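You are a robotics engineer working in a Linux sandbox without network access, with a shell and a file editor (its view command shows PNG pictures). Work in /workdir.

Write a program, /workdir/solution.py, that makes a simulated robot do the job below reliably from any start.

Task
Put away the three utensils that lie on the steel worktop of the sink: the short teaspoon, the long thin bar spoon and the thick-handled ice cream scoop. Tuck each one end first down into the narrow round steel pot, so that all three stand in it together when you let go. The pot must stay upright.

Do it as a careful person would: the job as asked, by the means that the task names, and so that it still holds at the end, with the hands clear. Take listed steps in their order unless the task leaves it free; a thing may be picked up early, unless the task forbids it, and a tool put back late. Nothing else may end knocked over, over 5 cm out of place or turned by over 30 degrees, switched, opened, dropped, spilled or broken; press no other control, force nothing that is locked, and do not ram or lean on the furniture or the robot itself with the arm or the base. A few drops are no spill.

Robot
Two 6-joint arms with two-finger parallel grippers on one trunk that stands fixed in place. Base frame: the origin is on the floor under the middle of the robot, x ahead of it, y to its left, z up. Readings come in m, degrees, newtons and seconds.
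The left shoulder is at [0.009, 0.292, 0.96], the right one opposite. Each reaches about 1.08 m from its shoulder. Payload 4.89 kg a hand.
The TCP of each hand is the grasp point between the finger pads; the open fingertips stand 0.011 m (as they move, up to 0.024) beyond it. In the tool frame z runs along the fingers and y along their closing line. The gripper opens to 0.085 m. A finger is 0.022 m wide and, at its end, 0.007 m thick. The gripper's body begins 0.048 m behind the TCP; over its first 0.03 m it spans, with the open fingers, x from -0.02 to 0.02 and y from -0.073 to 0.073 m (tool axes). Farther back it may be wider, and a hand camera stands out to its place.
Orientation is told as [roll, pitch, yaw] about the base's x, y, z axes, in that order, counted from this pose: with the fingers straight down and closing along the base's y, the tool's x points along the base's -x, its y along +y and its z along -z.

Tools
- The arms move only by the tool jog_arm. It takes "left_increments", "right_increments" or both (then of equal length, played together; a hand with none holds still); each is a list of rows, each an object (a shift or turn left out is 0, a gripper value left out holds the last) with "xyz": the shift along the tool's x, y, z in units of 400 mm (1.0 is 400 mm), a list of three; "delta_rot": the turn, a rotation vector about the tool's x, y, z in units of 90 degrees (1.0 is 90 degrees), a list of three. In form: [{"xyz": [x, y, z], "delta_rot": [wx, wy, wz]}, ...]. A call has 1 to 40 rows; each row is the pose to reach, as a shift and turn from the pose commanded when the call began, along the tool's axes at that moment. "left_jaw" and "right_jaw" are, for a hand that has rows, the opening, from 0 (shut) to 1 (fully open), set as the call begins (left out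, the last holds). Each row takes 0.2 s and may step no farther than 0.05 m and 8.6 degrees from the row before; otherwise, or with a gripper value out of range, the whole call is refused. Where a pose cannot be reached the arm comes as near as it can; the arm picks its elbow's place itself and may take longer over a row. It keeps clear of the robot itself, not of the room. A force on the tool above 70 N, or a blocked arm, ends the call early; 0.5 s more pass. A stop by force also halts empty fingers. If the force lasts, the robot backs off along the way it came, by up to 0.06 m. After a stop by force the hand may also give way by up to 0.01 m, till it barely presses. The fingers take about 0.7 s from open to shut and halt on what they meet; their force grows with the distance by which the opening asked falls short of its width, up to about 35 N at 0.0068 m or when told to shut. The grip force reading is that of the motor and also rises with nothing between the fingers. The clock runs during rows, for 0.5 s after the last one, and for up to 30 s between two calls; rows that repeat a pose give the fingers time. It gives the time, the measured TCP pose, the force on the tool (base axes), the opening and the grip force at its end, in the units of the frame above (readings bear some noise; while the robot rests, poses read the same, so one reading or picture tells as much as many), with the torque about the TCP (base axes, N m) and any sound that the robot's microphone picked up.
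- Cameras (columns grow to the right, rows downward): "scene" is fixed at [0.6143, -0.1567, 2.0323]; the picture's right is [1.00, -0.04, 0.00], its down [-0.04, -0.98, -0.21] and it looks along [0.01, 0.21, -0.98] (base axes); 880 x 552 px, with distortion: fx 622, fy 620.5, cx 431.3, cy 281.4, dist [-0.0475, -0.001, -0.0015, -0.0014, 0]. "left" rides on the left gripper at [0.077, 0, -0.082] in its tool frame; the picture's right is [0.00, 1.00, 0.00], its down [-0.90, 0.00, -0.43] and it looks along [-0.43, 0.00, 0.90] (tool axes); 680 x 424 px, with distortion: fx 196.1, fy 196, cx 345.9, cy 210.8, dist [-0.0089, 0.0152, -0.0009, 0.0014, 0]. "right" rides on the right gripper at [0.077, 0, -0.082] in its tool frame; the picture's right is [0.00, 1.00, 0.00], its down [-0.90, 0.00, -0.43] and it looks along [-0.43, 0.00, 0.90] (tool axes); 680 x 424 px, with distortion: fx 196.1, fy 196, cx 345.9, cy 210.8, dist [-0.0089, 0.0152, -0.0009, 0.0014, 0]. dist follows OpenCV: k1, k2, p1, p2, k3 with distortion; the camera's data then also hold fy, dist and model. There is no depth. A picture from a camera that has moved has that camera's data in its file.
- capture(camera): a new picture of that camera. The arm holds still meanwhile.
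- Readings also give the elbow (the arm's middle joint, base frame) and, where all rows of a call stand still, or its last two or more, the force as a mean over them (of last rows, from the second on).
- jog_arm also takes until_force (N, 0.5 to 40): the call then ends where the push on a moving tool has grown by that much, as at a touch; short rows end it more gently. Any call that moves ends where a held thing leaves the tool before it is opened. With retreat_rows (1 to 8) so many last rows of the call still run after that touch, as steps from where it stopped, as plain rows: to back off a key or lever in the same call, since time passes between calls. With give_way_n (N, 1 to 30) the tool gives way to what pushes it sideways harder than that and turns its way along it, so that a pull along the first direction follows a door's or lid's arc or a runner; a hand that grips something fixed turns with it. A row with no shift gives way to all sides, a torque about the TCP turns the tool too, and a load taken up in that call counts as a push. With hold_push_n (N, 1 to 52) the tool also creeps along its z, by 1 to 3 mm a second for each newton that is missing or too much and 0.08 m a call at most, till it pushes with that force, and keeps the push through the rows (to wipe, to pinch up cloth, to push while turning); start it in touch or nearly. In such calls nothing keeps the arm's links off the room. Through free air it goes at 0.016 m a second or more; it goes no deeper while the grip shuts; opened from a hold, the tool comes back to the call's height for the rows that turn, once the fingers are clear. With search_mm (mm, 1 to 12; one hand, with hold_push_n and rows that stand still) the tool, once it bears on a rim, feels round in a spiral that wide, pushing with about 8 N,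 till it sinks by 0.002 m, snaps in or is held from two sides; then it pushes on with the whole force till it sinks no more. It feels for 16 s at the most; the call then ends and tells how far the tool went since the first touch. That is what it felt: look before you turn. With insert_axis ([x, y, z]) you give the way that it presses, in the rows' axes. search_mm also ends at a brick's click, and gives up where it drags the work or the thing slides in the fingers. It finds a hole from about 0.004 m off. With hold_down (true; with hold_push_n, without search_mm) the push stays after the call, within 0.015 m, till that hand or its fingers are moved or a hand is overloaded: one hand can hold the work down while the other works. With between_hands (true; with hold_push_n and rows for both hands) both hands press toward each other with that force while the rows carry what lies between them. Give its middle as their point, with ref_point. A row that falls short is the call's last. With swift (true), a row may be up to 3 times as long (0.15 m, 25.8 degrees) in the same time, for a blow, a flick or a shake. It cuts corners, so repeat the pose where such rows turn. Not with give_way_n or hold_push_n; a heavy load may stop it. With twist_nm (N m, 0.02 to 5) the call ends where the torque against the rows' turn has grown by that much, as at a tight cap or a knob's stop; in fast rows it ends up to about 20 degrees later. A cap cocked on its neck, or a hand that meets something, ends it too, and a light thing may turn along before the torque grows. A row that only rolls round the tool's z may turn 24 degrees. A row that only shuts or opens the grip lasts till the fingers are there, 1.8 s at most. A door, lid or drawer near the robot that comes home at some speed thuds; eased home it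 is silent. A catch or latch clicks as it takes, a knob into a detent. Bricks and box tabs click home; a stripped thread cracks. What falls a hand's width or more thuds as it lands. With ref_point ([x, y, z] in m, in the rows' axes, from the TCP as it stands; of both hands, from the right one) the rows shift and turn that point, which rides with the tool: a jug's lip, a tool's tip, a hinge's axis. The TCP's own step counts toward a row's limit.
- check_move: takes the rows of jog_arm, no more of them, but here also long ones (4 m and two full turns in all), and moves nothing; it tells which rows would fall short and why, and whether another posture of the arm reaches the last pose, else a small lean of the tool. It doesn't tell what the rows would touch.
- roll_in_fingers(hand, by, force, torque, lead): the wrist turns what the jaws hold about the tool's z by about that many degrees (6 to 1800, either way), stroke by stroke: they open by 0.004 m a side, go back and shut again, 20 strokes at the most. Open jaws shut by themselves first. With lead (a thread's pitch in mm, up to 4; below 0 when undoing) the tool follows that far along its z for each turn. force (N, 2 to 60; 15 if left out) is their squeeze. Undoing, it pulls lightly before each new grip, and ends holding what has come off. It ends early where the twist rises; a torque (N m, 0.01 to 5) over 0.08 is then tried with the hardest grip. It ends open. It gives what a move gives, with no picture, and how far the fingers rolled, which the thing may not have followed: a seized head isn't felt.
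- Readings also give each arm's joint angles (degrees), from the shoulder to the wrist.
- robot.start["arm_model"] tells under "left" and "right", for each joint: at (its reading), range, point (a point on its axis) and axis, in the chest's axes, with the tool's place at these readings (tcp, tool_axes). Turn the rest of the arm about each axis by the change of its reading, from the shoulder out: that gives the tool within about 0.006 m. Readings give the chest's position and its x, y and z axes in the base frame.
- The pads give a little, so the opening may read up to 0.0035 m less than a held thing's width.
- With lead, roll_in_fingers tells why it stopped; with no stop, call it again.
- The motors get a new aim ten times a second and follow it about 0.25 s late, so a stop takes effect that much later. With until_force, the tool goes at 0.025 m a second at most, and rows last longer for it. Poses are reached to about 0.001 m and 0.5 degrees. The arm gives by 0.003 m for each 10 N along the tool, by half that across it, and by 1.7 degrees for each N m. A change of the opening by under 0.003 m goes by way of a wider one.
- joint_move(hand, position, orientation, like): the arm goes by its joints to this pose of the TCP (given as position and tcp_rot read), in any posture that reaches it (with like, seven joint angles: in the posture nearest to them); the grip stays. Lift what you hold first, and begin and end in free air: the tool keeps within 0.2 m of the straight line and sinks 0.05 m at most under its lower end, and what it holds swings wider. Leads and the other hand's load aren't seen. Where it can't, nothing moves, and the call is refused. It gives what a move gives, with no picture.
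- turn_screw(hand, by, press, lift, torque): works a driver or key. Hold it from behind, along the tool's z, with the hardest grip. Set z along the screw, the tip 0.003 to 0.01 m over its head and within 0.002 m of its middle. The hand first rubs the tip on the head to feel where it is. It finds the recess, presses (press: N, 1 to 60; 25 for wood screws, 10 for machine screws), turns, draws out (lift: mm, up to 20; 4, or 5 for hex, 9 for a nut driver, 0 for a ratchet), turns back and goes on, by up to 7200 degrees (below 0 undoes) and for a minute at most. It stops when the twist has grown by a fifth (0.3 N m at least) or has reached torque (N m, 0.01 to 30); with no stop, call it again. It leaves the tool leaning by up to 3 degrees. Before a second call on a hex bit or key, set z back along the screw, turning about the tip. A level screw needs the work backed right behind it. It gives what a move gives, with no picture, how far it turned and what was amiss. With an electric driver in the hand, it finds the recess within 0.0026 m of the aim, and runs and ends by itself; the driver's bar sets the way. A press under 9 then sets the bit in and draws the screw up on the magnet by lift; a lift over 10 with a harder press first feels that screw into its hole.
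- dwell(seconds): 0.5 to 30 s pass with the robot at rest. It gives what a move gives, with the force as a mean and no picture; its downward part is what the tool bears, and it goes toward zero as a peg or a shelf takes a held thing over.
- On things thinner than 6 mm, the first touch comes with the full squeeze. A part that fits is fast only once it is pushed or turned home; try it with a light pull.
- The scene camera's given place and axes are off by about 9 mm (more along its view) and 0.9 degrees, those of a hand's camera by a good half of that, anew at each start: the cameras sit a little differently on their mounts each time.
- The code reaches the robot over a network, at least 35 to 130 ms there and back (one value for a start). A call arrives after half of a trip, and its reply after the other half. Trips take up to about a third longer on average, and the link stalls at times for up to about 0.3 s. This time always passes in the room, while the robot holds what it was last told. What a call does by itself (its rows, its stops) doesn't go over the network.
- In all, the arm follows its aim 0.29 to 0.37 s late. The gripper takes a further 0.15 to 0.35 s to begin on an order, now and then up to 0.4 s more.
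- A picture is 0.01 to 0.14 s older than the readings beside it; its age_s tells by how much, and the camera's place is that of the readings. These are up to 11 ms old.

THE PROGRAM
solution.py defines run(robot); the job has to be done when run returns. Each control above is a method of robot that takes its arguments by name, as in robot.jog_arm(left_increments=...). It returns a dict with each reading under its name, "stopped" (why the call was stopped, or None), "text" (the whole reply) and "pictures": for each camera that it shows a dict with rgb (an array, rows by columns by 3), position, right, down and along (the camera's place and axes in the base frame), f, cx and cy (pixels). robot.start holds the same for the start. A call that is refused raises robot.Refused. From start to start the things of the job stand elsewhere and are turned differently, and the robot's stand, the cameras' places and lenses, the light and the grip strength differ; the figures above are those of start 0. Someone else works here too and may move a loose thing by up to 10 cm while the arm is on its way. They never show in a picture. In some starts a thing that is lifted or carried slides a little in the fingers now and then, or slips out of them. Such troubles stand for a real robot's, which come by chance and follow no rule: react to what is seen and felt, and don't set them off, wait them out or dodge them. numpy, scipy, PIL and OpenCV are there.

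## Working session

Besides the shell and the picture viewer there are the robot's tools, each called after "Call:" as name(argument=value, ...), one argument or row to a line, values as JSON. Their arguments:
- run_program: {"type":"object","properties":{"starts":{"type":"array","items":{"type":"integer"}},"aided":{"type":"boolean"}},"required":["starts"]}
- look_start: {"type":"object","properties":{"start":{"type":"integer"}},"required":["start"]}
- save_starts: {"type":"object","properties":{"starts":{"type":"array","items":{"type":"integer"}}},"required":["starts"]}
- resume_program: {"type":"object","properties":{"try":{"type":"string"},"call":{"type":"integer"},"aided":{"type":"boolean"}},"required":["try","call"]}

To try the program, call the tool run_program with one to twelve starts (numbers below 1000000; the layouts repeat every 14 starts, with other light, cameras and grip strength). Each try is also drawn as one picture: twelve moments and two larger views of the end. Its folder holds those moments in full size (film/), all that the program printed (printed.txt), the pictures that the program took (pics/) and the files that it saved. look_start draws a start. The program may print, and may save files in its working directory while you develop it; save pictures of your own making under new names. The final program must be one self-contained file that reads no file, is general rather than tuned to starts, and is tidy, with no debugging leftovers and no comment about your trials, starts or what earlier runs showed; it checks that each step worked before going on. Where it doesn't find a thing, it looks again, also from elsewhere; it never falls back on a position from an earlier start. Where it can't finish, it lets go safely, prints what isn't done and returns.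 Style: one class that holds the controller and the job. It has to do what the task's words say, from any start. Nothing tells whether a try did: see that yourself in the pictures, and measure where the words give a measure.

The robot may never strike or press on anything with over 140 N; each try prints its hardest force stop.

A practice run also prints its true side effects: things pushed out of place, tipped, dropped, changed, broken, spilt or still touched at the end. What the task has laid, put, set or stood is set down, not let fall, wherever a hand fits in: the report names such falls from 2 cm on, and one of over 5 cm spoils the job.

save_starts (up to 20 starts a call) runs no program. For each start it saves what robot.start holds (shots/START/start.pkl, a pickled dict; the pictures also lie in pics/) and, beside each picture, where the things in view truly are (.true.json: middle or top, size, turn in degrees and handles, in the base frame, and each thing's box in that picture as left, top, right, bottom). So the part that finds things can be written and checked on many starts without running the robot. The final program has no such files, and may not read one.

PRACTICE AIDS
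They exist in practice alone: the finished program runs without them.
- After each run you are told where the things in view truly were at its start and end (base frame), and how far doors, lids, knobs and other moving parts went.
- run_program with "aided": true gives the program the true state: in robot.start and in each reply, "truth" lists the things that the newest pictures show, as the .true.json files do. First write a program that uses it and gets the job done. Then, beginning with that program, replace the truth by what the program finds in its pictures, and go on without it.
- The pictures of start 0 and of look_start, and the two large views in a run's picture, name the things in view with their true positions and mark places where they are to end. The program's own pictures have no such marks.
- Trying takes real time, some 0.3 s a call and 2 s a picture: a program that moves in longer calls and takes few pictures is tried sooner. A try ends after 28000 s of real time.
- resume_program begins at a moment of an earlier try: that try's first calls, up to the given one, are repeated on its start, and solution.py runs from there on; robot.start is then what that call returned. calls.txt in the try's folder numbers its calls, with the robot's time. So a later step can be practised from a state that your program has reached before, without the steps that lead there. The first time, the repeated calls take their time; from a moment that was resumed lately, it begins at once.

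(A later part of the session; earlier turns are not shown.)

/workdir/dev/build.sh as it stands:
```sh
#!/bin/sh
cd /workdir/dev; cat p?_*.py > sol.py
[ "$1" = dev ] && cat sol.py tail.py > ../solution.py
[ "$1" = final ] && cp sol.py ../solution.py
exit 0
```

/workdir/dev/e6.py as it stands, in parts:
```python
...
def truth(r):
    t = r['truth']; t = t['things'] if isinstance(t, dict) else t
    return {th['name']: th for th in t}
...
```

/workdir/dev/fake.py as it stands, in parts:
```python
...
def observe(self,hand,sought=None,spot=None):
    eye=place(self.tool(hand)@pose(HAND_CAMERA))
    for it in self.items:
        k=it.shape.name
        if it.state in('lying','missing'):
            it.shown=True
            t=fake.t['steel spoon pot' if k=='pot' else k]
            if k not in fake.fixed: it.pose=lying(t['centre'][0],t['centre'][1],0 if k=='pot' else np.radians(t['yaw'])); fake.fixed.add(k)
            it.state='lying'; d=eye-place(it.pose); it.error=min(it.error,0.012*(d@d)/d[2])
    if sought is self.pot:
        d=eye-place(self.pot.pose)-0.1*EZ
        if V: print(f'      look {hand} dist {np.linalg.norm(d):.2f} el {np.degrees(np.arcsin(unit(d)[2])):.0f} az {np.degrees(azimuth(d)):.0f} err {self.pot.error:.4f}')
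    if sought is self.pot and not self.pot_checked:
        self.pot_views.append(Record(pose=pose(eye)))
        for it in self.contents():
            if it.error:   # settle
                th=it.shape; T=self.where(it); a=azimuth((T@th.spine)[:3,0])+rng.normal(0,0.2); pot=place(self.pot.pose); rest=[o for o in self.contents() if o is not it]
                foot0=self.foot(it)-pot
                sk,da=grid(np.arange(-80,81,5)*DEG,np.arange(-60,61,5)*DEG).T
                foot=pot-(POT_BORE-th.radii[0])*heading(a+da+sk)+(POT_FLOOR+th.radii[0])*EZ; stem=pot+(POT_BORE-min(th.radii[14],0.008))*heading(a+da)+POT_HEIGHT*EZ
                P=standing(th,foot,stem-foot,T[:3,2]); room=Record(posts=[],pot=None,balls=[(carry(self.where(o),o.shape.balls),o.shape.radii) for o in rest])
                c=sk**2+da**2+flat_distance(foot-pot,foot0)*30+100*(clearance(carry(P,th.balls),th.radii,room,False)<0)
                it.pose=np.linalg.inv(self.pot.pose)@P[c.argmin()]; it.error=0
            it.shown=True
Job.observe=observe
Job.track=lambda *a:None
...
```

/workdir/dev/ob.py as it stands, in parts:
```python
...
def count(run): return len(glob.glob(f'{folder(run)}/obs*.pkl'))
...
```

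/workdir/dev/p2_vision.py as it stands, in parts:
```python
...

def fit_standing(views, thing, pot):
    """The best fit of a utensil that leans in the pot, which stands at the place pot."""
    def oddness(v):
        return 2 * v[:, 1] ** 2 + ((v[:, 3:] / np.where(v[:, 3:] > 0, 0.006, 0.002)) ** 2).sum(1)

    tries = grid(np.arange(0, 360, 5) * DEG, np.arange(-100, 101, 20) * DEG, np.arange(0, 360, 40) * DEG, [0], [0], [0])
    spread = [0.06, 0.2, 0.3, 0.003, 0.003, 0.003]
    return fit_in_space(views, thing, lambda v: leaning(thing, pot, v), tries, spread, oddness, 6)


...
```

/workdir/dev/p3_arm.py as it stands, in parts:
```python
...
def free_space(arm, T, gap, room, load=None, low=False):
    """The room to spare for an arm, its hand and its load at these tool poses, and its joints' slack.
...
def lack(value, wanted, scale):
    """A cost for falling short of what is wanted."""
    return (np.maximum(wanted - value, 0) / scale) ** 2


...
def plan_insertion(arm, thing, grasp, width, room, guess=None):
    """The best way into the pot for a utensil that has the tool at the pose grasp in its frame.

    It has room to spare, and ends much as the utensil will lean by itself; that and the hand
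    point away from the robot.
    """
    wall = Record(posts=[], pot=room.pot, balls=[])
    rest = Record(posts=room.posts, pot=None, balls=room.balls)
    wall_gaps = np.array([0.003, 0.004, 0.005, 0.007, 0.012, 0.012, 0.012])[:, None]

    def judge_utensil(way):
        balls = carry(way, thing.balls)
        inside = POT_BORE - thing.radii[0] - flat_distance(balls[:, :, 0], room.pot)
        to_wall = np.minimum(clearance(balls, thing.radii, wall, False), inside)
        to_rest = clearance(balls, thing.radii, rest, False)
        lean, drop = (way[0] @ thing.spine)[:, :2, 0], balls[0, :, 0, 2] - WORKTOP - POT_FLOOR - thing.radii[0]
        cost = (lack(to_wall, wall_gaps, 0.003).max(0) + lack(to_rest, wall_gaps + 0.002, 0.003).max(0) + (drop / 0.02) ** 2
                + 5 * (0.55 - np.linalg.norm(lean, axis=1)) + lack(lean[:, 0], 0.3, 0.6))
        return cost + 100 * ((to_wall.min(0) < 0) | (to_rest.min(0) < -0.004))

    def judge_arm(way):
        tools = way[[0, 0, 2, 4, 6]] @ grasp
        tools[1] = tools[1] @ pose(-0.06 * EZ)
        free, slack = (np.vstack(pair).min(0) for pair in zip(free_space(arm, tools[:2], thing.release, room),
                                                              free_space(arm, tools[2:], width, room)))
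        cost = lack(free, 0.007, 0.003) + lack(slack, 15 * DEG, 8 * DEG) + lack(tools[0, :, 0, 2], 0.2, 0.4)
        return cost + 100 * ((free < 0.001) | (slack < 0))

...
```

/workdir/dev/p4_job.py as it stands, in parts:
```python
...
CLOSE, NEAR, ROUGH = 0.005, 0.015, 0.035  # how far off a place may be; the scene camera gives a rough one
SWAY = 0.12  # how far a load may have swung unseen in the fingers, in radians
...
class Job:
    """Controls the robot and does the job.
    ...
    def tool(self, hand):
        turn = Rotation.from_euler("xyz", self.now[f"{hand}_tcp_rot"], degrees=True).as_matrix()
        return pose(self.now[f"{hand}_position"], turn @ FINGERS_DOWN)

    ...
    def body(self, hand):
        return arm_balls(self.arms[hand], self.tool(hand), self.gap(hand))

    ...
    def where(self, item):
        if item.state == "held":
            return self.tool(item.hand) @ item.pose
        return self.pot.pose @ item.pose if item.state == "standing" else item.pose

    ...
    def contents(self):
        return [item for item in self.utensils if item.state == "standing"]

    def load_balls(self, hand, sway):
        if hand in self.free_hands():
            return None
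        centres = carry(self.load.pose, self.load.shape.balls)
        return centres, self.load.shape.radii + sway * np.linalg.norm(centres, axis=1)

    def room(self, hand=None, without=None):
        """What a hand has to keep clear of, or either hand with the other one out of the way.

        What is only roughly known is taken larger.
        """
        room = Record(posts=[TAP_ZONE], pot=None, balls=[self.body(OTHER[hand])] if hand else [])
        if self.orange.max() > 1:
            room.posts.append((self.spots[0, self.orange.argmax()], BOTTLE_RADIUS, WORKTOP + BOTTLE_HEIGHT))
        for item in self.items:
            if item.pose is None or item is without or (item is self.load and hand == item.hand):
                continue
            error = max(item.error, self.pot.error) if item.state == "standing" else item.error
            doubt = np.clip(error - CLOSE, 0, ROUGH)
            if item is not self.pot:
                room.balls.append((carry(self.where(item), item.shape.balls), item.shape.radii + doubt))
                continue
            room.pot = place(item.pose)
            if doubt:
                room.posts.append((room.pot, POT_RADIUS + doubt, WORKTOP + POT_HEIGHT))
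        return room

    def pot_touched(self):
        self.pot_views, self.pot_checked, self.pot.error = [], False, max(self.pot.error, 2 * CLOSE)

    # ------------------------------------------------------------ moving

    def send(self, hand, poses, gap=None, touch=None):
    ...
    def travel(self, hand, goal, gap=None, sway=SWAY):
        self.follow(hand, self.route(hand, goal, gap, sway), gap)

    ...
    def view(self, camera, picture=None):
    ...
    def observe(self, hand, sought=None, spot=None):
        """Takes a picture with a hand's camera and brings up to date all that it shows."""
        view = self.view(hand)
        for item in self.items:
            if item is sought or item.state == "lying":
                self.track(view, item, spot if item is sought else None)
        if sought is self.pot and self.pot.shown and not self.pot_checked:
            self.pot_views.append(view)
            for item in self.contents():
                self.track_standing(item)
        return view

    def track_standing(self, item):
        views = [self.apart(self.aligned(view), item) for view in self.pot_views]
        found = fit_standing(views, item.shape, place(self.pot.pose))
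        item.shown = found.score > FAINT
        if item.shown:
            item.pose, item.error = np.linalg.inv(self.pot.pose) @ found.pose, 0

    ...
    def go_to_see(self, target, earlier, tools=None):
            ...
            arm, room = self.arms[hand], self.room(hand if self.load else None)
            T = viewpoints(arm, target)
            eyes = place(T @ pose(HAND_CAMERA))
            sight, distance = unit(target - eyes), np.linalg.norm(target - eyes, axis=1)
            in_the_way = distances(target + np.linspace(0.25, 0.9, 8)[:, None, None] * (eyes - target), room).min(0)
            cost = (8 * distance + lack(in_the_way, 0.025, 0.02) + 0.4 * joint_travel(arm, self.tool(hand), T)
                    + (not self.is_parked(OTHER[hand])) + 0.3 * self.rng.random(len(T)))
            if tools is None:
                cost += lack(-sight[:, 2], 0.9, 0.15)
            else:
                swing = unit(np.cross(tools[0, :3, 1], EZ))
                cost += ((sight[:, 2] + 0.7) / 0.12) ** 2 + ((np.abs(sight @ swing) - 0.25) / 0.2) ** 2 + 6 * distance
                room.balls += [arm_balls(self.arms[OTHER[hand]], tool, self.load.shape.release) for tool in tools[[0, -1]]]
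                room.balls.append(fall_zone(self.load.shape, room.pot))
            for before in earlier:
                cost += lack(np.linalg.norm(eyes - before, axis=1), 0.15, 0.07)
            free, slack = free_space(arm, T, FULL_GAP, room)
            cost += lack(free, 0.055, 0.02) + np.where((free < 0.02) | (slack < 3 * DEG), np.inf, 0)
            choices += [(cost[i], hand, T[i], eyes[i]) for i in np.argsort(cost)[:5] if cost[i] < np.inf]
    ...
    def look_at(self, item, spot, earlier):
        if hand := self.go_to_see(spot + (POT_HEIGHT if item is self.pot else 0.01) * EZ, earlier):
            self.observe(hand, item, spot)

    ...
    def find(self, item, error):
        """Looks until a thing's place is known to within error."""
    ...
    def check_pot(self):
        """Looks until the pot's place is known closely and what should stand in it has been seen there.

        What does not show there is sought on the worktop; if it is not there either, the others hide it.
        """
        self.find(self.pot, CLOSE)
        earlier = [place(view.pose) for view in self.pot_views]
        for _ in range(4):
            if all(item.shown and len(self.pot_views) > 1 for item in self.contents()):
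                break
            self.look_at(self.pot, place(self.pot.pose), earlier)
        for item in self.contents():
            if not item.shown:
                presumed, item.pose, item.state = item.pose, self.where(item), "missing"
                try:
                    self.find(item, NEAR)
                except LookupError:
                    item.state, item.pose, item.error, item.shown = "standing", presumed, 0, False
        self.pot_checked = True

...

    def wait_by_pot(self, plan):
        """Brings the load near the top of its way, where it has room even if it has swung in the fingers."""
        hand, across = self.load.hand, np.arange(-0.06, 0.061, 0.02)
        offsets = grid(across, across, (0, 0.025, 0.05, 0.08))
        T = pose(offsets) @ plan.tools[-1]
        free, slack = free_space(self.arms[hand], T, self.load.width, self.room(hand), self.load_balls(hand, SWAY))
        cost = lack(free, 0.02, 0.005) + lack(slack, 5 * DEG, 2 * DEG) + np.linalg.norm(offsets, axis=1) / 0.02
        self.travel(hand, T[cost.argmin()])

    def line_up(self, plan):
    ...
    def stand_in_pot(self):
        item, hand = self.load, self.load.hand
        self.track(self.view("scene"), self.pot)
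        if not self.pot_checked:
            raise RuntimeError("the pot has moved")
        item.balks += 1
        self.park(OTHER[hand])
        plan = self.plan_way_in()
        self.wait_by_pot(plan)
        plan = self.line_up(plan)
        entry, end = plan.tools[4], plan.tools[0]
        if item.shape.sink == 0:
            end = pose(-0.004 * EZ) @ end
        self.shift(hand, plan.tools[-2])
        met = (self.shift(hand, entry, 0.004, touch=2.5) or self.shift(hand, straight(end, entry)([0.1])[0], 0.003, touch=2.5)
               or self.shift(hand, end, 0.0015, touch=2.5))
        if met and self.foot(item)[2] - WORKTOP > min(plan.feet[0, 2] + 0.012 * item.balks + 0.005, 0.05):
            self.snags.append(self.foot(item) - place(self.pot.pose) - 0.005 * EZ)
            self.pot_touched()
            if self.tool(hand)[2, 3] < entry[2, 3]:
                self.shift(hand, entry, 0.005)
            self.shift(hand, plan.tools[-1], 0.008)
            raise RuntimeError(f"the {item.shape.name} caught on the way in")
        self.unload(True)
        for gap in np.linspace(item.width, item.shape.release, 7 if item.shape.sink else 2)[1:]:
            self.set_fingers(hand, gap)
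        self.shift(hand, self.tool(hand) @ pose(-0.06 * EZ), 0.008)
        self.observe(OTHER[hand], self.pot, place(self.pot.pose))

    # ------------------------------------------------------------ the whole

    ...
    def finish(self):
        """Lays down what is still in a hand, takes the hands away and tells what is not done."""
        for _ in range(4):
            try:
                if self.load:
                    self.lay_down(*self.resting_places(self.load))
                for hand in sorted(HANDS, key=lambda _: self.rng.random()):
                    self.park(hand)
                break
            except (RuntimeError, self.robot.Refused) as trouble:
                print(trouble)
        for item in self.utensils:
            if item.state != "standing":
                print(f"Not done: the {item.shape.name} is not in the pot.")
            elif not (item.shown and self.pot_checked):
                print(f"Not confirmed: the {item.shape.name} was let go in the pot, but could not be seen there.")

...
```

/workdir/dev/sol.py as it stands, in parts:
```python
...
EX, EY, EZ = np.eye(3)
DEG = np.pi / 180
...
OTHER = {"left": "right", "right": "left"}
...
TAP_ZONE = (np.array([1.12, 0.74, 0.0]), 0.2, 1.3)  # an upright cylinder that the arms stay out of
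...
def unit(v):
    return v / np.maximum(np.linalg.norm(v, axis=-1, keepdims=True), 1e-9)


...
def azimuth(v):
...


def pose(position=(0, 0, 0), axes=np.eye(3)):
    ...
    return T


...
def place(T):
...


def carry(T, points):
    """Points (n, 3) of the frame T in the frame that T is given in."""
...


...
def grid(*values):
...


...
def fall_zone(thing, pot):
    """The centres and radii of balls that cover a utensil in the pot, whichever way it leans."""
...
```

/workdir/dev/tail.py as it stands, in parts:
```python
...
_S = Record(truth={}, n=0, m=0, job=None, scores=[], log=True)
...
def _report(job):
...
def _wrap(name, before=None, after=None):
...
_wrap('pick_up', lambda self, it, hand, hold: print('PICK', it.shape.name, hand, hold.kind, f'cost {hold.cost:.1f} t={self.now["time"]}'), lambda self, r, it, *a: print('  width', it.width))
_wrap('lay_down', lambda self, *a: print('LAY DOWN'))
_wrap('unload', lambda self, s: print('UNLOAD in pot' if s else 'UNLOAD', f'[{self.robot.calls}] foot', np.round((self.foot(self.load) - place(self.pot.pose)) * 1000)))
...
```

View /workdir/m1.png

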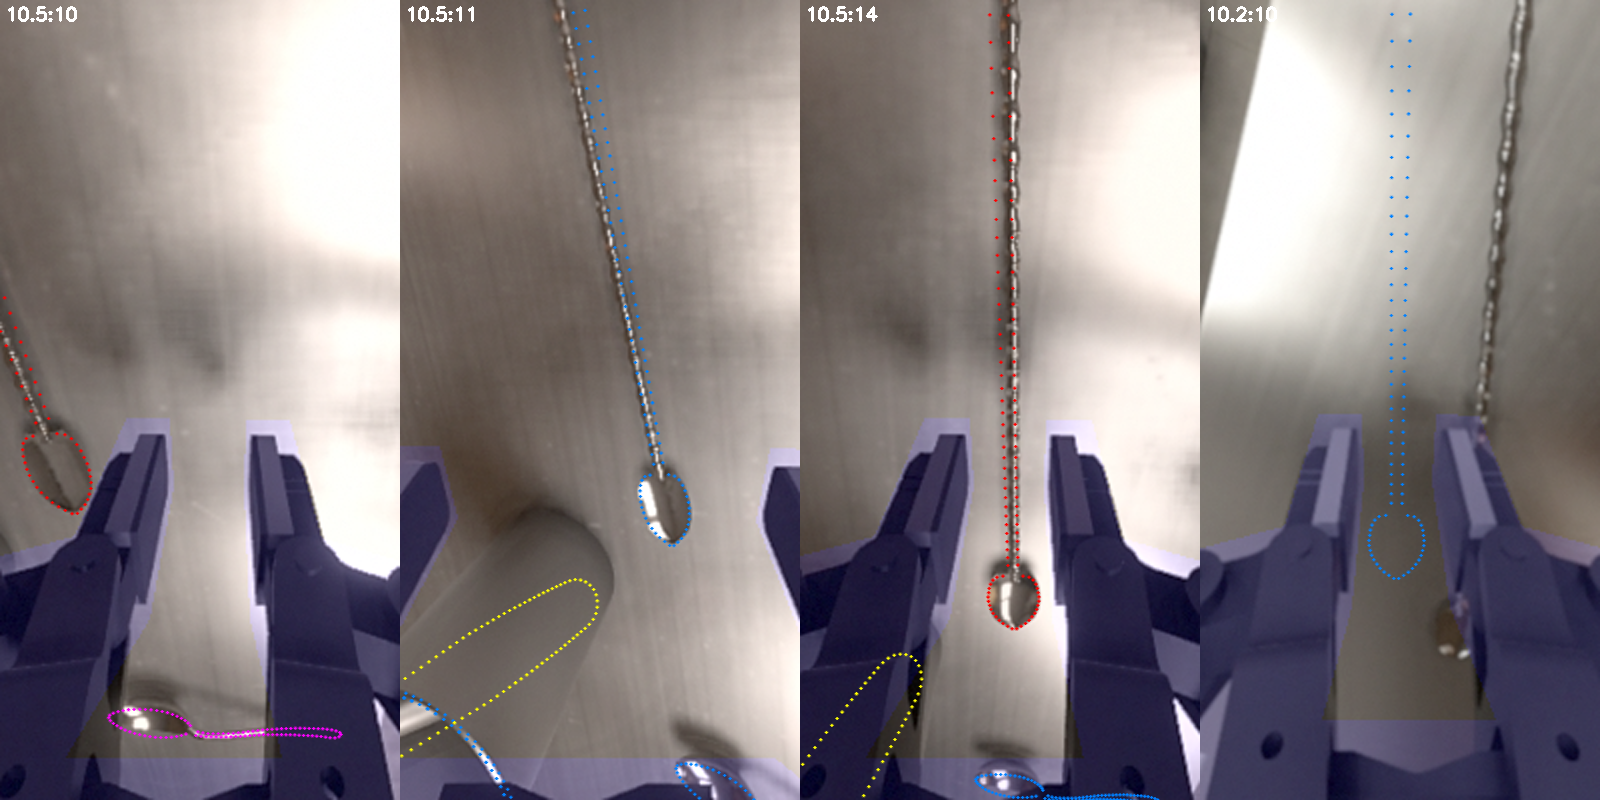

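View /workdir/m0.png

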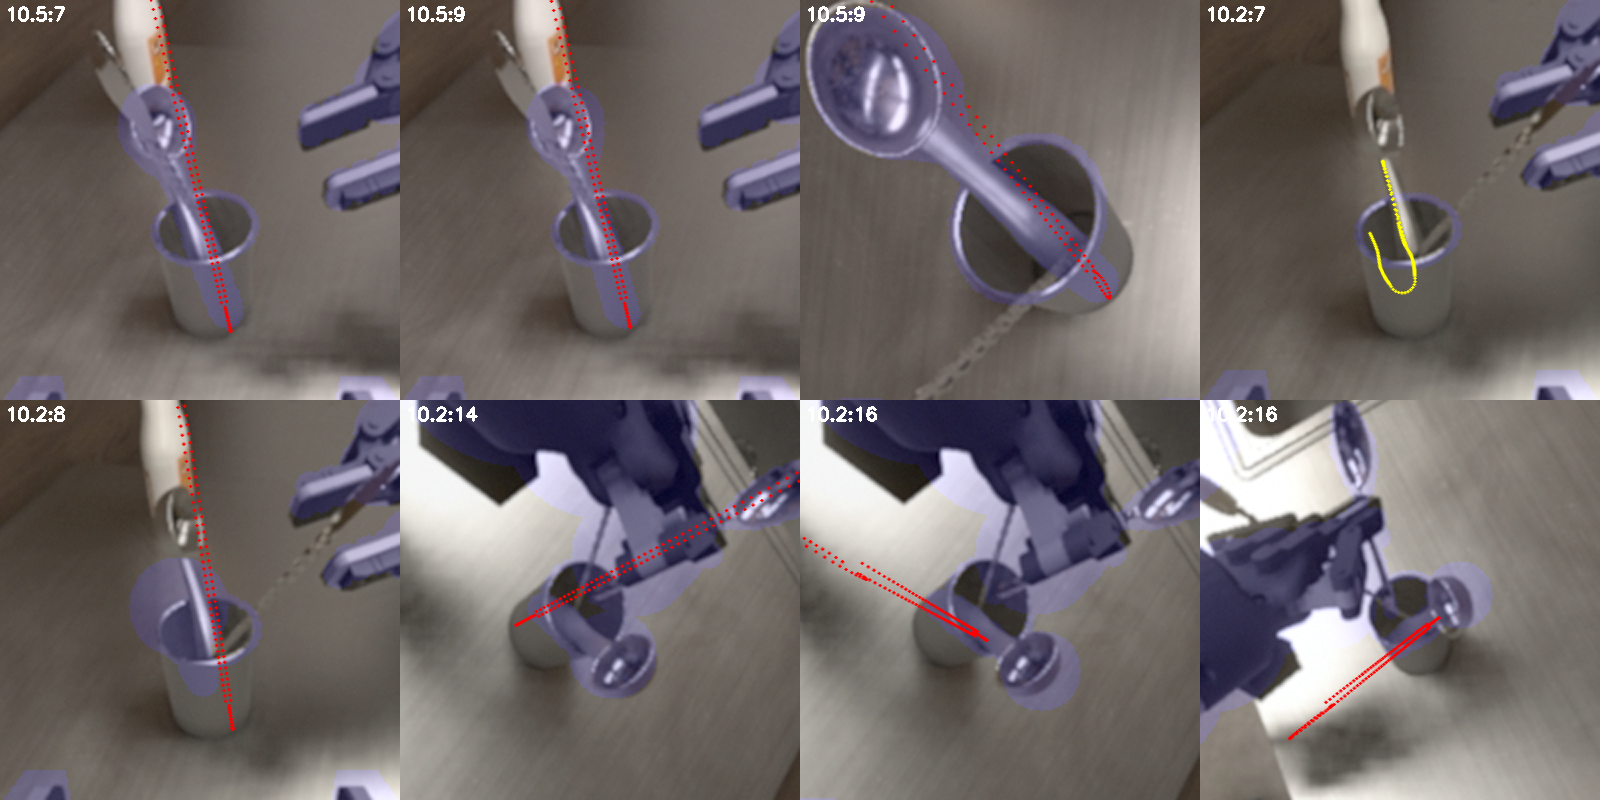

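```bash
cd /workdir/dev; python - <<'E'
def sub(f,a,b):
    p=open(f).read(); assert p.count(a)==1,(f,a,p.count(a)); open(f,'w').write(p.replace(a,b))
sub('p3_arm.py','''    It has room to spare, and ends much as the utensil will lean by itself; that and the hand
    point away from the robot.
''','''    It has room to spare, and ends much as the utensil will lean by itself. The long ones lean
    to one side, which leaves the other to the hand that brings the short one.
''')
sub('p3_arm.py','''        cost = (lack(to_wall, wall_gaps, 0.003).max(0) + lack(to_rest, wall_gaps + 0.002, 0.003).max(0) + (drop / 0.02) ** 2
                + 5 * (0.55 - np.linalg.norm(lean, axis=1)) + lack(lean[:, 0], 0.3, 0.6))
''','''        cost = (lack(to_wall, wall_gaps, 0.003).max(0) + lack(to_rest, wall_gaps + 0.002, 0.003).max(0) + (drop / 0.025) ** 2
                + 5 * (0.55 - np.linalg.norm(lean, axis=1)) + (not thing.sink) * lack(unit(lean) @ room.lean[:2], 0.9, 0.8))
''')
sub('p3_arm.py','''        tools = way[[0, 0, 2, 4, 6]] @ grasp
        tools[1] = tools[1] @ pose(-0.06 * EZ)
        free, slack = (np.vstack(pair).min(0) for pair in zip(free_space(arm, tools[:2], thing.release, room),
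                                                              free_space(arm, tools[2:], width, room)))
        cost = lack(free, 0.007, 0.003) + lack(slack, 15 * DEG, 8 * DEG) + lack(tools[0, :, 0, 2], 0.2, 0.4)
''','''        tools = way[[0, 1, 2, 4, 6]] @ grasp
        leaving = tools[0] @ pose(np.outer((0, -0.03, -0.06), EZ))[:, None]
        stages = (tools, width), (tools[:1], (width + thing.release) / 2), (leaving, thing.release)
        free, slack = np.hstack([free_space(arm, T, gap, room) for T, gap in stages]).min(1)
        cost = lack(free, 0.009, 0.003) + lack(slack, 15 * DEG, 8 * DEG) + lack(tools[0, :, 0, 2], 0.2, 0.4)
''')
sub('p4_job.py','''        room = Record(posts=[TAP_ZONE], pot=None, balls=[self.body(OTHER[hand])] if hand else [])
''','''        leans = [item.pose[:3, 0] * [1, 1, 0] for item in self.contents()]
        room = Record(posts=[TAP_ZONE], pot=None, balls=[self.body(OTHER[hand])] if hand else [],
                      lean=unit(sum(leans, 0.01 * EX)))
''')
sub('p4_job.py','''            self.pot_views.append(view)
            for item in self.contents():
                self.track_standing(item)
''','''            self.pot_views.append(view)
''')
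sub('p4_job.py','''        found = fit_standing(views, item.shape, place(self.pot.pose))
''','''        found = fit_standing(views, item.shape, self.where(item), place(self.pot.pose))
''')
sub('p4_job.py','''                cost += lack(-sight[:, 2], 0.9, 0.15)
''','''                cost += lack(-sight[:, 2], 0.9, 0.15)
                room.balls += [fall_zone(item.shape, room.pot) for item in self.contents() if not self.pot_checked]
''')
sub('p4_job.py','''        self.find(self.pot, CLOSE)
        earlier = [place(view.pose) for view in self.pot_views]
        for _ in range(4):
            if all(item.shown and len(self.pot_views) > 1 for item in self.contents()):
                break
            self.look_at(self.pot, place(self.pot.pose), earlier)
''','''        if self.load:
            self.stand_back()
        self.find(self.pot, CLOSE)
        earlier = [place(view.pose) for view in self.pot_views]
        for _ in range(4):
            if all(item.shown for item in self.contents()):
                break
            self.look_at(self.pot, place(self.pot.pose), earlier)
            if len(self.pot_views) > 1:
                for item in self.contents():
                    self.track_standing(item)
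''')
sub('p4_job.py','''        self.pot_views, self.pot_checked, self.pot.error = [], False, max(self.pot.error, 2 * CLOSE)
''','''        self.pot_views, self.pot_checked, self.pot.error = [], False, max(self.pot.error, 2 * CLOSE)
        for item in self.contents():
            item.shown = False
''')
sub('p4_job.py','''    def wait_by_pot(self, plan):
        """Brings the load near the top of its way, where it has room even if it has swung in the fingers."""
        hand, across = self.load.hand, np.arange(-0.06, 0.061, 0.02)
        offsets = grid(across, across, (0, 0.025, 0.05, 0.08))
        T = pose(offsets) @ plan.tools[-1]
        free, slack = free_space(self.arms[hand], T, self.load.width, self.room(hand), self.load_balls(hand, SWAY))
        cost = lack(free, 0.02, 0.005) + lack(slack, 5 * DEG, 2 * DEG) + np.linalg.norm(offsets, axis=1) / 0.02
        self.travel(hand, T[cost.argmin()])
''','''    def wait_near(self, tool, reach, room):
        """Brings the load to within reach of a tool pose, where it has room even if it has swung in the fingers."""
        hand, across = self.load.hand, np.linspace(-1, 1, 9)
        shares = grid(across, across, across[4:])
        T, load = pose(reach * shares) @ tool, self.load_balls(hand, SWAY)
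        free, slack = free_space(self.arms[hand], T, self.load.width, room, load)
        cost = (lack(free, 0.02, 0.005) + lack(slack, 5 * DEG, 2 * DEG) + 4 * np.linalg.norm(shares, axis=1)
                + lack(carry(T, load[0])[..., 0].mean(1), 0.68, 0.04))
        self.travel(hand, T[cost.argmin()])

    def stand_back(self):
        """Takes the load out of the way of a view into the pot."""
        hand = self.load.hand
        room = self.room(hand)
        room.posts.append((room.pot, 0.1, np.inf))
        self.wait_near(self.tool(hand), 0.2, room)
''')
sub('p4_job.py','''        self.wait_by_pot(plan)
''','''        self.wait_near(plan.tools[-1], 0.08, self.room(hand))
''')
sub('p4_job.py','''        self.observe(OTHER[hand], self.pot, place(self.pot.pose))

''','''
''')
sub('p2_vision.py','''def fit_standing(views, thing, pot):
    """The best fit of a utensil that leans in the pot, which stands at the place pot."""
    def oddness(v):
        return 2 * v[:, 1] ** 2 + ((v[:, 3:] / np.where(v[:, 3:] > 0, 0.006, 0.002)) ** 2).sum(1)
''','''def fit_standing(views, thing, T, pot):
    """The best fit of a utensil that was left at the pose T in the pot, which stands at the place pot."""
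    def oddness(v):
        return (8 * (1 - np.cos(v[:, 0] - azimuth(T[:3, 0]))) + 2 * v[:, 1] ** 2
                + ((v[:, 3:] / np.where(v[:, 3:] > 0, 0.006, 0.002)) ** 2).sum(1))
''')
sub('fake.py','''        self.pot_views.append(Record(pose=pose(eye)))
        for it in self.contents():
''','''        self.pot_views.append(Record(pose=pose(eye)))
def track_standing(self,it):
        for it in [it]:
''')
sub('fake.py','Job.observe=observe','Job.observe=observe; Job.track_standing=track_standing')
sub('tail.py','''_wrap('lay_down',''','''_wrap('check_pot', None, lambda self, r: print('CHECKED', _report(self), 'truth pot', _S.truth.get('pot', {}).get('centre')))
_wrap('lay_down',''')
E
./build.sh dev; (V=1 python fake.py 0 > /tmp/f0.txt 2>&1 &) ; python fake.py 2 > /tmp/f1.txt 2>&1; sleep 5; cat /tmp/f0.txt /tmp/f1.txt
```

```text
=== start 0
ready p:l e35 | i:l e35 | b:l e35 | t:l e35 ['p0.84/0.64', 'i0.90/0.50', 'b0.70/0.47', 't0.87/0.57']
   travel left legs 1 2.8s free 0.176 0.162 0.162 zmax 1.30 xmin 0.35 to [0.38 0.45 1.25] z [ 0. -0. -1.]
   travel right legs 1 3.6s free 0.180 0.064 0.064 zmax 1.24 xmin 0.49 to [ 0.8785 -0.1729  1.1064] z [ 0.25  0.24 -0.94]
      look right dist 0.18 el 65 az -138 err 0.0034
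CHECKED p:l e3 | i:l e4 | b:l e4 | t:l e13 truth pot None
PICK ice cream scoop right (0.028, 4, True) cost 0.0 t=6.4
   travel right legs 1 2.2s free 0.065 0.049 0.051 zmax 1.11 xmin 0.84 to [ 0.8403 -0.2656  1.0051] z [ 0.07  0.   -1.  ]
  width 0.0185
  plan cost 1.2 lean 19 dir -23 tool az -28 el 23 v [-19, 3, 7, -8, 1, 8] foot z 0.016
   travel right legs 3 9.4s free 0.022 0.022 0.046 zmax 1.22 xmin 0.70 to [ 0.8703 -0.1085  1.1719] z [ 0.81 -0.43 -0.39]
   travel left legs 1 5.4s free 0.162 0.042 0.042 zmax 1.25 xmin 0.38 to [0.8039 0.0459 1.1357] z [ 0.1  -0.74 -0.67]
      look left dist 0.29 el 52 az 91 err 0.0034
  plan cost 1.2 lean 19 dir -24 tool az -28 el 23 v [-19, 4, 8, -8, 1, 8] foot z 0.016
   travel right legs 1 1.2s free 0.034 0.022 0.022 zmax 1.17 xmin 0.87 to [ 0.87   -0.1086  1.1469] z [ 0.81 -0.44 -0.39]
      look left dist 0.29 el 52 az 91 err 0.0034
UNLOAD in pot [1] foot [-19.   4.  12.]
   travel right legs 2 7.6s free 0.007 0.007 0.162 zmax 1.25 xmin 0.38 to [ 0.38 -0.45  1.25] z [ 0. -0. -1.]
   travel left legs 1 3.8s free 0.131 0.088 0.088 zmax 1.16 xmin 0.80 to [0.8149 0.0081 1.1554] z [ 0.3  -0.49 -0.82]
      look left dist 0.27 el 57 az 137 err 0.0047
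   travel left legs 1 2.6s free 0.088 0.088 0.162 zmax 1.26 xmin 0.75 to [0.7515 0.0597 1.2582] z [ 0.3  -0.49 -0.82]
      look left dist 0.40 el 62 az 131 err 0.0047
CHECKED p:l e5 | i:s az-12 el60 | b:l e4 | t:l e6 truth pot None
PICK bar spoon left (0.055, 0, False) cost 0.0 t=66.4
   travel left legs 1 2.6s free 0.162 0.072 0.072 zmax 1.26 xmin 0.72 to [0.7247 0.0134 1.0047] z [-0. -0. -1.]
  width 0.004
  plan cost 1.6 lean 17 dir -11 tool az -60 el 11 v [-8, 26, 20, 21, 2, 18] foot z 0.008
   travel left legs 2 8.4s free 0.032 0.032 0.041 zmax 1.38 xmin 0.72 to [ 0.8739 -0.0828  1.2456] z [ 0.5  -0.85 -0.2 ]
   travel right legs 1 4.0s free 0.162 0.074 0.074 zmax 1.25 xmin 0.38 to [ 0.7897 -0.1593  1.2076] z [ 0.4   0.41 -0.82]
      look right dist 0.29 el 50 az -133 err 0.0027
  plan cost 1.5 lean 18 dir -12 tool az -61 el 12 v [-9, 26, 20, 20, 1, 19] foot z 0.008
   travel left legs 1 1.4s free 0.041 0.020 0.020 zmax 1.25 xmin 0.87 to [ 0.8962 -0.0841  1.2198] z [ 0.47 -0.86 -0.21]
      look right dist 0.29 el 50 az -133 err 0.0027
UNLOAD in pot [2] foot [-9. 26.  4.]
   travel left legs 1 5.0s free 0.027 0.027 0.162 zmax 1.25 xmin 0.38 to [0.38 0.45 1.25] z [-0. -0. -1.]
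   travel right legs 1 2.8s free 0.079 0.057 0.057 zmax 1.21 xmin 0.79 to [ 0.8173 -0.1018  1.1964] z [ 0.34 -0.01 -0.94]
      look right dist 0.27 el 62 az -180 err 0.0046
   travel right legs 1 3.8s free 0.057 0.056 0.077 zmax 1.25 xmin 0.79 to [ 0.7857 -0.1406  1.2462] z [ 0.24  0.24 -0.94]
      look right dist 0.33 el 63 az -120 err 0.0046
CHECKED p:l e5 | i:s az-12 el60 | b:s az76 el63 | t:l e6 truth pot None
PICK teaspoon left (0.008, 0, False) cost 0.0 t=121.8
   travel right legs 1 4.0s free 0.140 0.140 0.162 zmax 1.25 xmin 0.38 to [ 0.38 -0.45  1.25] z [ 0.  0. -1.]
   travel left legs 1 5.0s free 0.162 0.061 0.061 zmax 1.25 xmin 0.38 to [0.7482 0.3094 1.0047] z [ 0. -0. -1.]
  width 0.006
  plan cost 3.5 lean 18 dir -27 tool az 0 el 21 v [-20, 19, -4, 11, -13, 11] foot z 0.046
   travel left legs 2 6.8s free 0.037 0.036 0.036 zmax 1.16 xmin 0.75 to [ 0.8373 -0.1078  1.1306] z [ 0.94  0.   -0.35]
   travel right legs 1 4.4s free 0.162 0.049 0.049 zmax 1.25 xmin 0.38 to [ 0.8154 -0.2339  1.0947] z [ 0.26  0.7  -0.67]
      look right dist 0.24 el 54 az -115 err 0.0043
  plan cost 3.4 lean 19 dir -39 tool az -17 el 22 v [-19, 18, -5, 6, -14, 9] foot z 0.046
   travel left legs 1 1.8s free 0.036 0.022 0.022 zmax 1.13 xmin 0.84 to [ 0.8355 -0.1094  1.1056] z [ 0.89 -0.27 -0.38]
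      look right dist 0.24 el 54 az -115 err 0.0043
UNLOAD in pot [3] foot [-19.  18.  46.]
   travel left legs 1 5.0s free 0.027 0.027 0.162 zmax 1.25 xmin 0.38 to [0.38 0.45 1.25] z [ 0. -0. -1.]
   travel right legs 1 1.8s free 0.090 0.090 0.123 zmax 1.20 xmin 0.80 to [ 0.8006 -0.2631  1.1954] z [ 0.2   0.54 -0.82]
      look right dist 0.33 el 63 az -118 err 0.0054
   travel right legs 1 2.0s free 0.123 0.123 0.152 zmax 1.24 xmin 0.77 to [ 0.7683 -0.1666  1.2359] z [ 0.32  0.13 -0.94]
      look right dist 0.33 el 72 az 176 err 0.0053
   travel right legs 1 2.8s free 0.152 0.152 0.164 zmax 1.24 xmin 0.70 to [ 0.7002 -0.064   1.2031] z [ 0.51 -0.25 -0.82]
      look right dist 0.33 el 58 az 139 err 0.0053
   travel right legs 1 2.4s free 0.164 0.157 0.157 zmax 1.30 xmin 0.70 to [ 0.7572 -0.194   1.2987] z [ 0.24  0.24 -0.94]
      look right dist 0.40 el 78 az -126 err 0.0053
   travel right legs 1 7.0s free 0.157 0.151 0.151 zmax 1.31 xmin 0.76 to [ 0.7607 -0.1393  1.3106] z [ 0.32  0.13 -0.94]
      look right dist 0.40 el 62 az -156 err 0.0053
   travel right legs 1 2.0s free 0.151 0.091 0.091 zmax 1.31 xmin 0.76 to [ 0.8173 -0.114   1.1964] z [ 0.32  0.13 -0.94]
      look right dist 0.27 el 62 az -156 err 0.0046
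   travel right legs 1 2.6s free 0.092 0.092 0.154 zmax 1.27 xmin 0.69 to [ 0.6931 -0.0126  1.2672] z [ 0.51 -0.25 -0.82]
      look right dist 0.40 el 54 az 168 err 0.0046
CHECKED p:l e5 | i:s az-12 el60 | b:s az76 el63 | t:s az-40 el55 truth pot None
   travel right legs 1 4.2s free 0.154 0.154 0.162 zmax 1.27 xmin 0.38 to [ 0.38 -0.45  1.25] z [ 0. -0. -1.]
END 202.0 ['l', 's', 's', 's'] cpu 45
=== start 2
ready p:l e35 | i:l e35 | b:l e35 | t:l e35 ['p0.76/0.31', 'i0.70/0.52', 'b0.80/0.80', 't0.76/0.63']
CHECKED p:l e3 | i:l e8 | b:l e4 | t:l e5 truth pot None
PICK ice cream scoop right (0.028, 4, False) cost 0.0 t=7.0
  width 0.0185
  plan cost 1.2 lean 19 dir 13 tool az 18 el 23 v [-19, 0, 9, 7, -2, -1] foot z 0.016
  plan cost 1.2 lean 19 dir 13 tool az 18 el 23 v [-19, 0, 9, 7, -2, -1] foot z 0.016
UNLOAD in pot [1] foot [-19.   0.  12.]
CHECKED p:l e5 | i:s az8 el60 | b:l e4 | t:l e4 truth pot None
PICK bar spoon right (0.055, 0, False) cost 0.0 t=68.2
  width 0.004
  plan cost 1.4 lean 17 dir 9 tool az 60 el 11 v [-12, -25, 16, -21, -2, -17] foot z 0.008
  plan cost 1.3 lean 18 dir 4 tool az 59 el 11 v [-13, -25, 18, -22, 1, -18] foot z 0.008
UNLOAD in pot [2] foot [-13. -25.   4.]
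CHECKED p:l e5 | i:s az8 el60 | b:s az-3 el63 | t:l e4 truth pot None
PICK teaspoon left (0.008, 0, True) cost 0.0 t=126.4
  width 0.006
  plan cost 3.4 lean 19 dir 44 tool az 16 el 21 v [-16, -21, -3, -8, -10, -6] foot z 0.045
  plan cost 3.3 lean 20 dir 43 tool az 21 el 23 v [-18, -20, -4, -7, -13, -6] foot z 0.045
UNLOAD in pot [3] foot [-18. -20.  45.]
the pot was not found
CHECKED p:l e5 | i:s az8 el60 | b:s az-3 el63 | t:s az44 el55 truth pot None
END 234.8 ['l', 's', 's', 's'] cpu 49
```

```bash
cd /workdir/dev; cat > ed.py <<'E'
def sub(f,a,b):
    f={'0':'p0_head.py','1':'p1_shapes.py','2':'p2_vision.py','3':'p3_arm.py','4':'p4_job.py'}.get(str(f),f); f='/workdir/dev/'+f
    p=open(f).read(); assert p.count(a)==1,(f,a,p.count(a)); open(f,'w').write(p.replace(a,b))
E
python - <<'E'
from ed import sub
sub(3,'''    wall_gaps = np.array(''','''    padded = Record(posts=room.posts, pot=room.pot, balls=[(centres, radii + 0.004) for centres, radii in room.balls])
    wall_gaps = np.array(''')
sub(3,"free_space(arm, T, gap, room) for T, gap in stages]","free_space(arm, T, gap, padded) for T, gap in stages]")
sub(3,"cost = lack(free, 0.009, 0.003) + lack(slack, 15 * DEG, 8 * DEG)","cost = lack(free, 0.007, 0.003) + lack(slack, 15 * DEG, 8 * DEG)")
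sub(4,"0.005, 0.015, 0.035  #","0.007, 0.015, 0.035  #")
sub(4,"for item in self.contents() if not self.pot_checked]","for item in self.contents() if item.error > NEAR]")
E
./build.sh dev; (python fake.py 0 3 > /tmp/f0.txt 2>&1 &) ; python fake.py 2 12 > /tmp/f1.txt 2>&1; sleep 5; cat /tmp/f0.txt /tmp/f1.txt
```

```text
=== start 2
ready p:l e35 | i:l e35 | b:l e35 | t:l e35 ['p0.76/0.31', 'i0.70/0.52', 'b0.80/0.80', 't0.76/0.63']
CHECKED p:l e3 | i:l e8 | b:l e4 | t:l e5 truth pot None
PICK ice cream scoop right (0.028, 4, True) cost 0.0 t=7.0
  width 0.0185
  plan cost 1.0 lean 21 dir -13 tool az -14 el 25 v [-19, 3, 12, -4, -4, 0] foot z 0.016
  plan cost 1.0 lean 21 dir -14 tool az -15 el 25 v [-19, 3, 12, -5, -2, 0] foot z 0.016
UNLOAD in pot [1] foot [-19.   3.  12.]
CHECKED p:l e4 | i:s az-10 el60 | b:l e4 | t:l e3 truth pot None
PICK bar spoon right (0.055, 0, False) cost 0.0 t=63.2
  width 0.004
  plan cost 1.5 lean 16 dir -7 tool az 52 el 9 v [-16, -23, 11, -26, -6, -18] foot z 0.008
  plan cost 1.4 lean 18 dir -10 tool az 55 el 8 v [-17, -22, 12, -27, -7, -18] foot z 0.008
UNLOAD in pot [2] foot [-17. -22.   4.]
CHECKED p:l e5 | i:s az-10 el60 | b:s az84 el63 | t:l e3 truth pot None
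PICK teaspoon left (0.008, 0, True) cost 0.0 t=120.4
  width 0.006
  plan cost 3.2 lean 20 dir 46 tool az 20 el 22 v [-17, -22, -3, -7, -6, -3] foot z 0.044
  plan cost 3.0 lean 21 dir 37 tool az 17 el 23 v [-21, -18, -4, -5, -10, -3] foot z 0.043
UNLOAD in pot [3] foot [-21. -18.  43.]
CHECKED p:l e5 | i:s az-10 el60 | b:s az84 el63 | t:s az38 el55 truth pot None
END 186.8 ['l', 's', 's', 's'] cpu 41
=== start 12
ready p:l e35 | i:l e35 | b:l e35 | t:l e35 ['p0.83/0.31', 'i0.61/0.44', 'b0.74/0.45', 't0.98/0.43']
CHECKED p:l e3 | i:l e10 | b:l e6 | t:l e5 truth pot None
PICK ice cream scoop right (0.028, 4, False) cost 0.0 t=5.8
  width 0.0185
  plan cost 1.0 lean 21 dir 6 tool az 5 el 25 v [-19, -4, 13, 0, 7, -6] foot z 0.016
  plan cost 1.0 lean 21 dir 6 tool az 5 el 25 v [-19, -4, 13, 0, 7, -6] foot z 0.016
UNLOAD in pot [1] foot [-19.  -3.  12.]
CHECKED p:l e4 | i:s az3 el60 | b:l e4 | t:l e4 truth pot None
PICK bar spoon left (0.055, 0, False) cost 0.0 t=66.8
  width 0.004
  plan cost 1.6 lean 17 dir 1 tool az -42 el 12 v [-13, 23, 15, 24, -4, 18] foot z 0.008
  plan cost 1.5 lean 18 dir 3 tool az -42 el 13 v [-15, 23, 16, 25, -4, 18] foot z 0.008
UNLOAD in pot [2] foot [-15.  23.   4.]
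CHECKED p:l e5 | i:s az3 el60 | b:s az92 el63 | t:l e4 truth pot None
PICK teaspoon left (0.008, 15, True) cost 0.2 t=126.2
  width 0.006
LAY DOWN
UNLOAD [2] foot [121. -75.  -1.]
PICK teaspoon right (0.008, 0, False) cost 0.0 t=163.6
  width 0.006
  plan cost 3.2 lean 19 dir 49 tool az 20 el 21 v [-15, -22, -2, -8, -6, -11] foot z 0.043
  plan cost 3.0 lean 21 dir 49 tool az 21 el 23 v [-16, -22, -2, -6, -9, -12] foot z 0.044
UNLOAD in pot [3] foot [-16. -22.  44.]
CHECKED p:l e4 | i:s az3 el60 | b:s az92 el63 | t:s az133 el66 truth pot None
END 235.6 ['l', 's', 's', 's'] cpu 45
```

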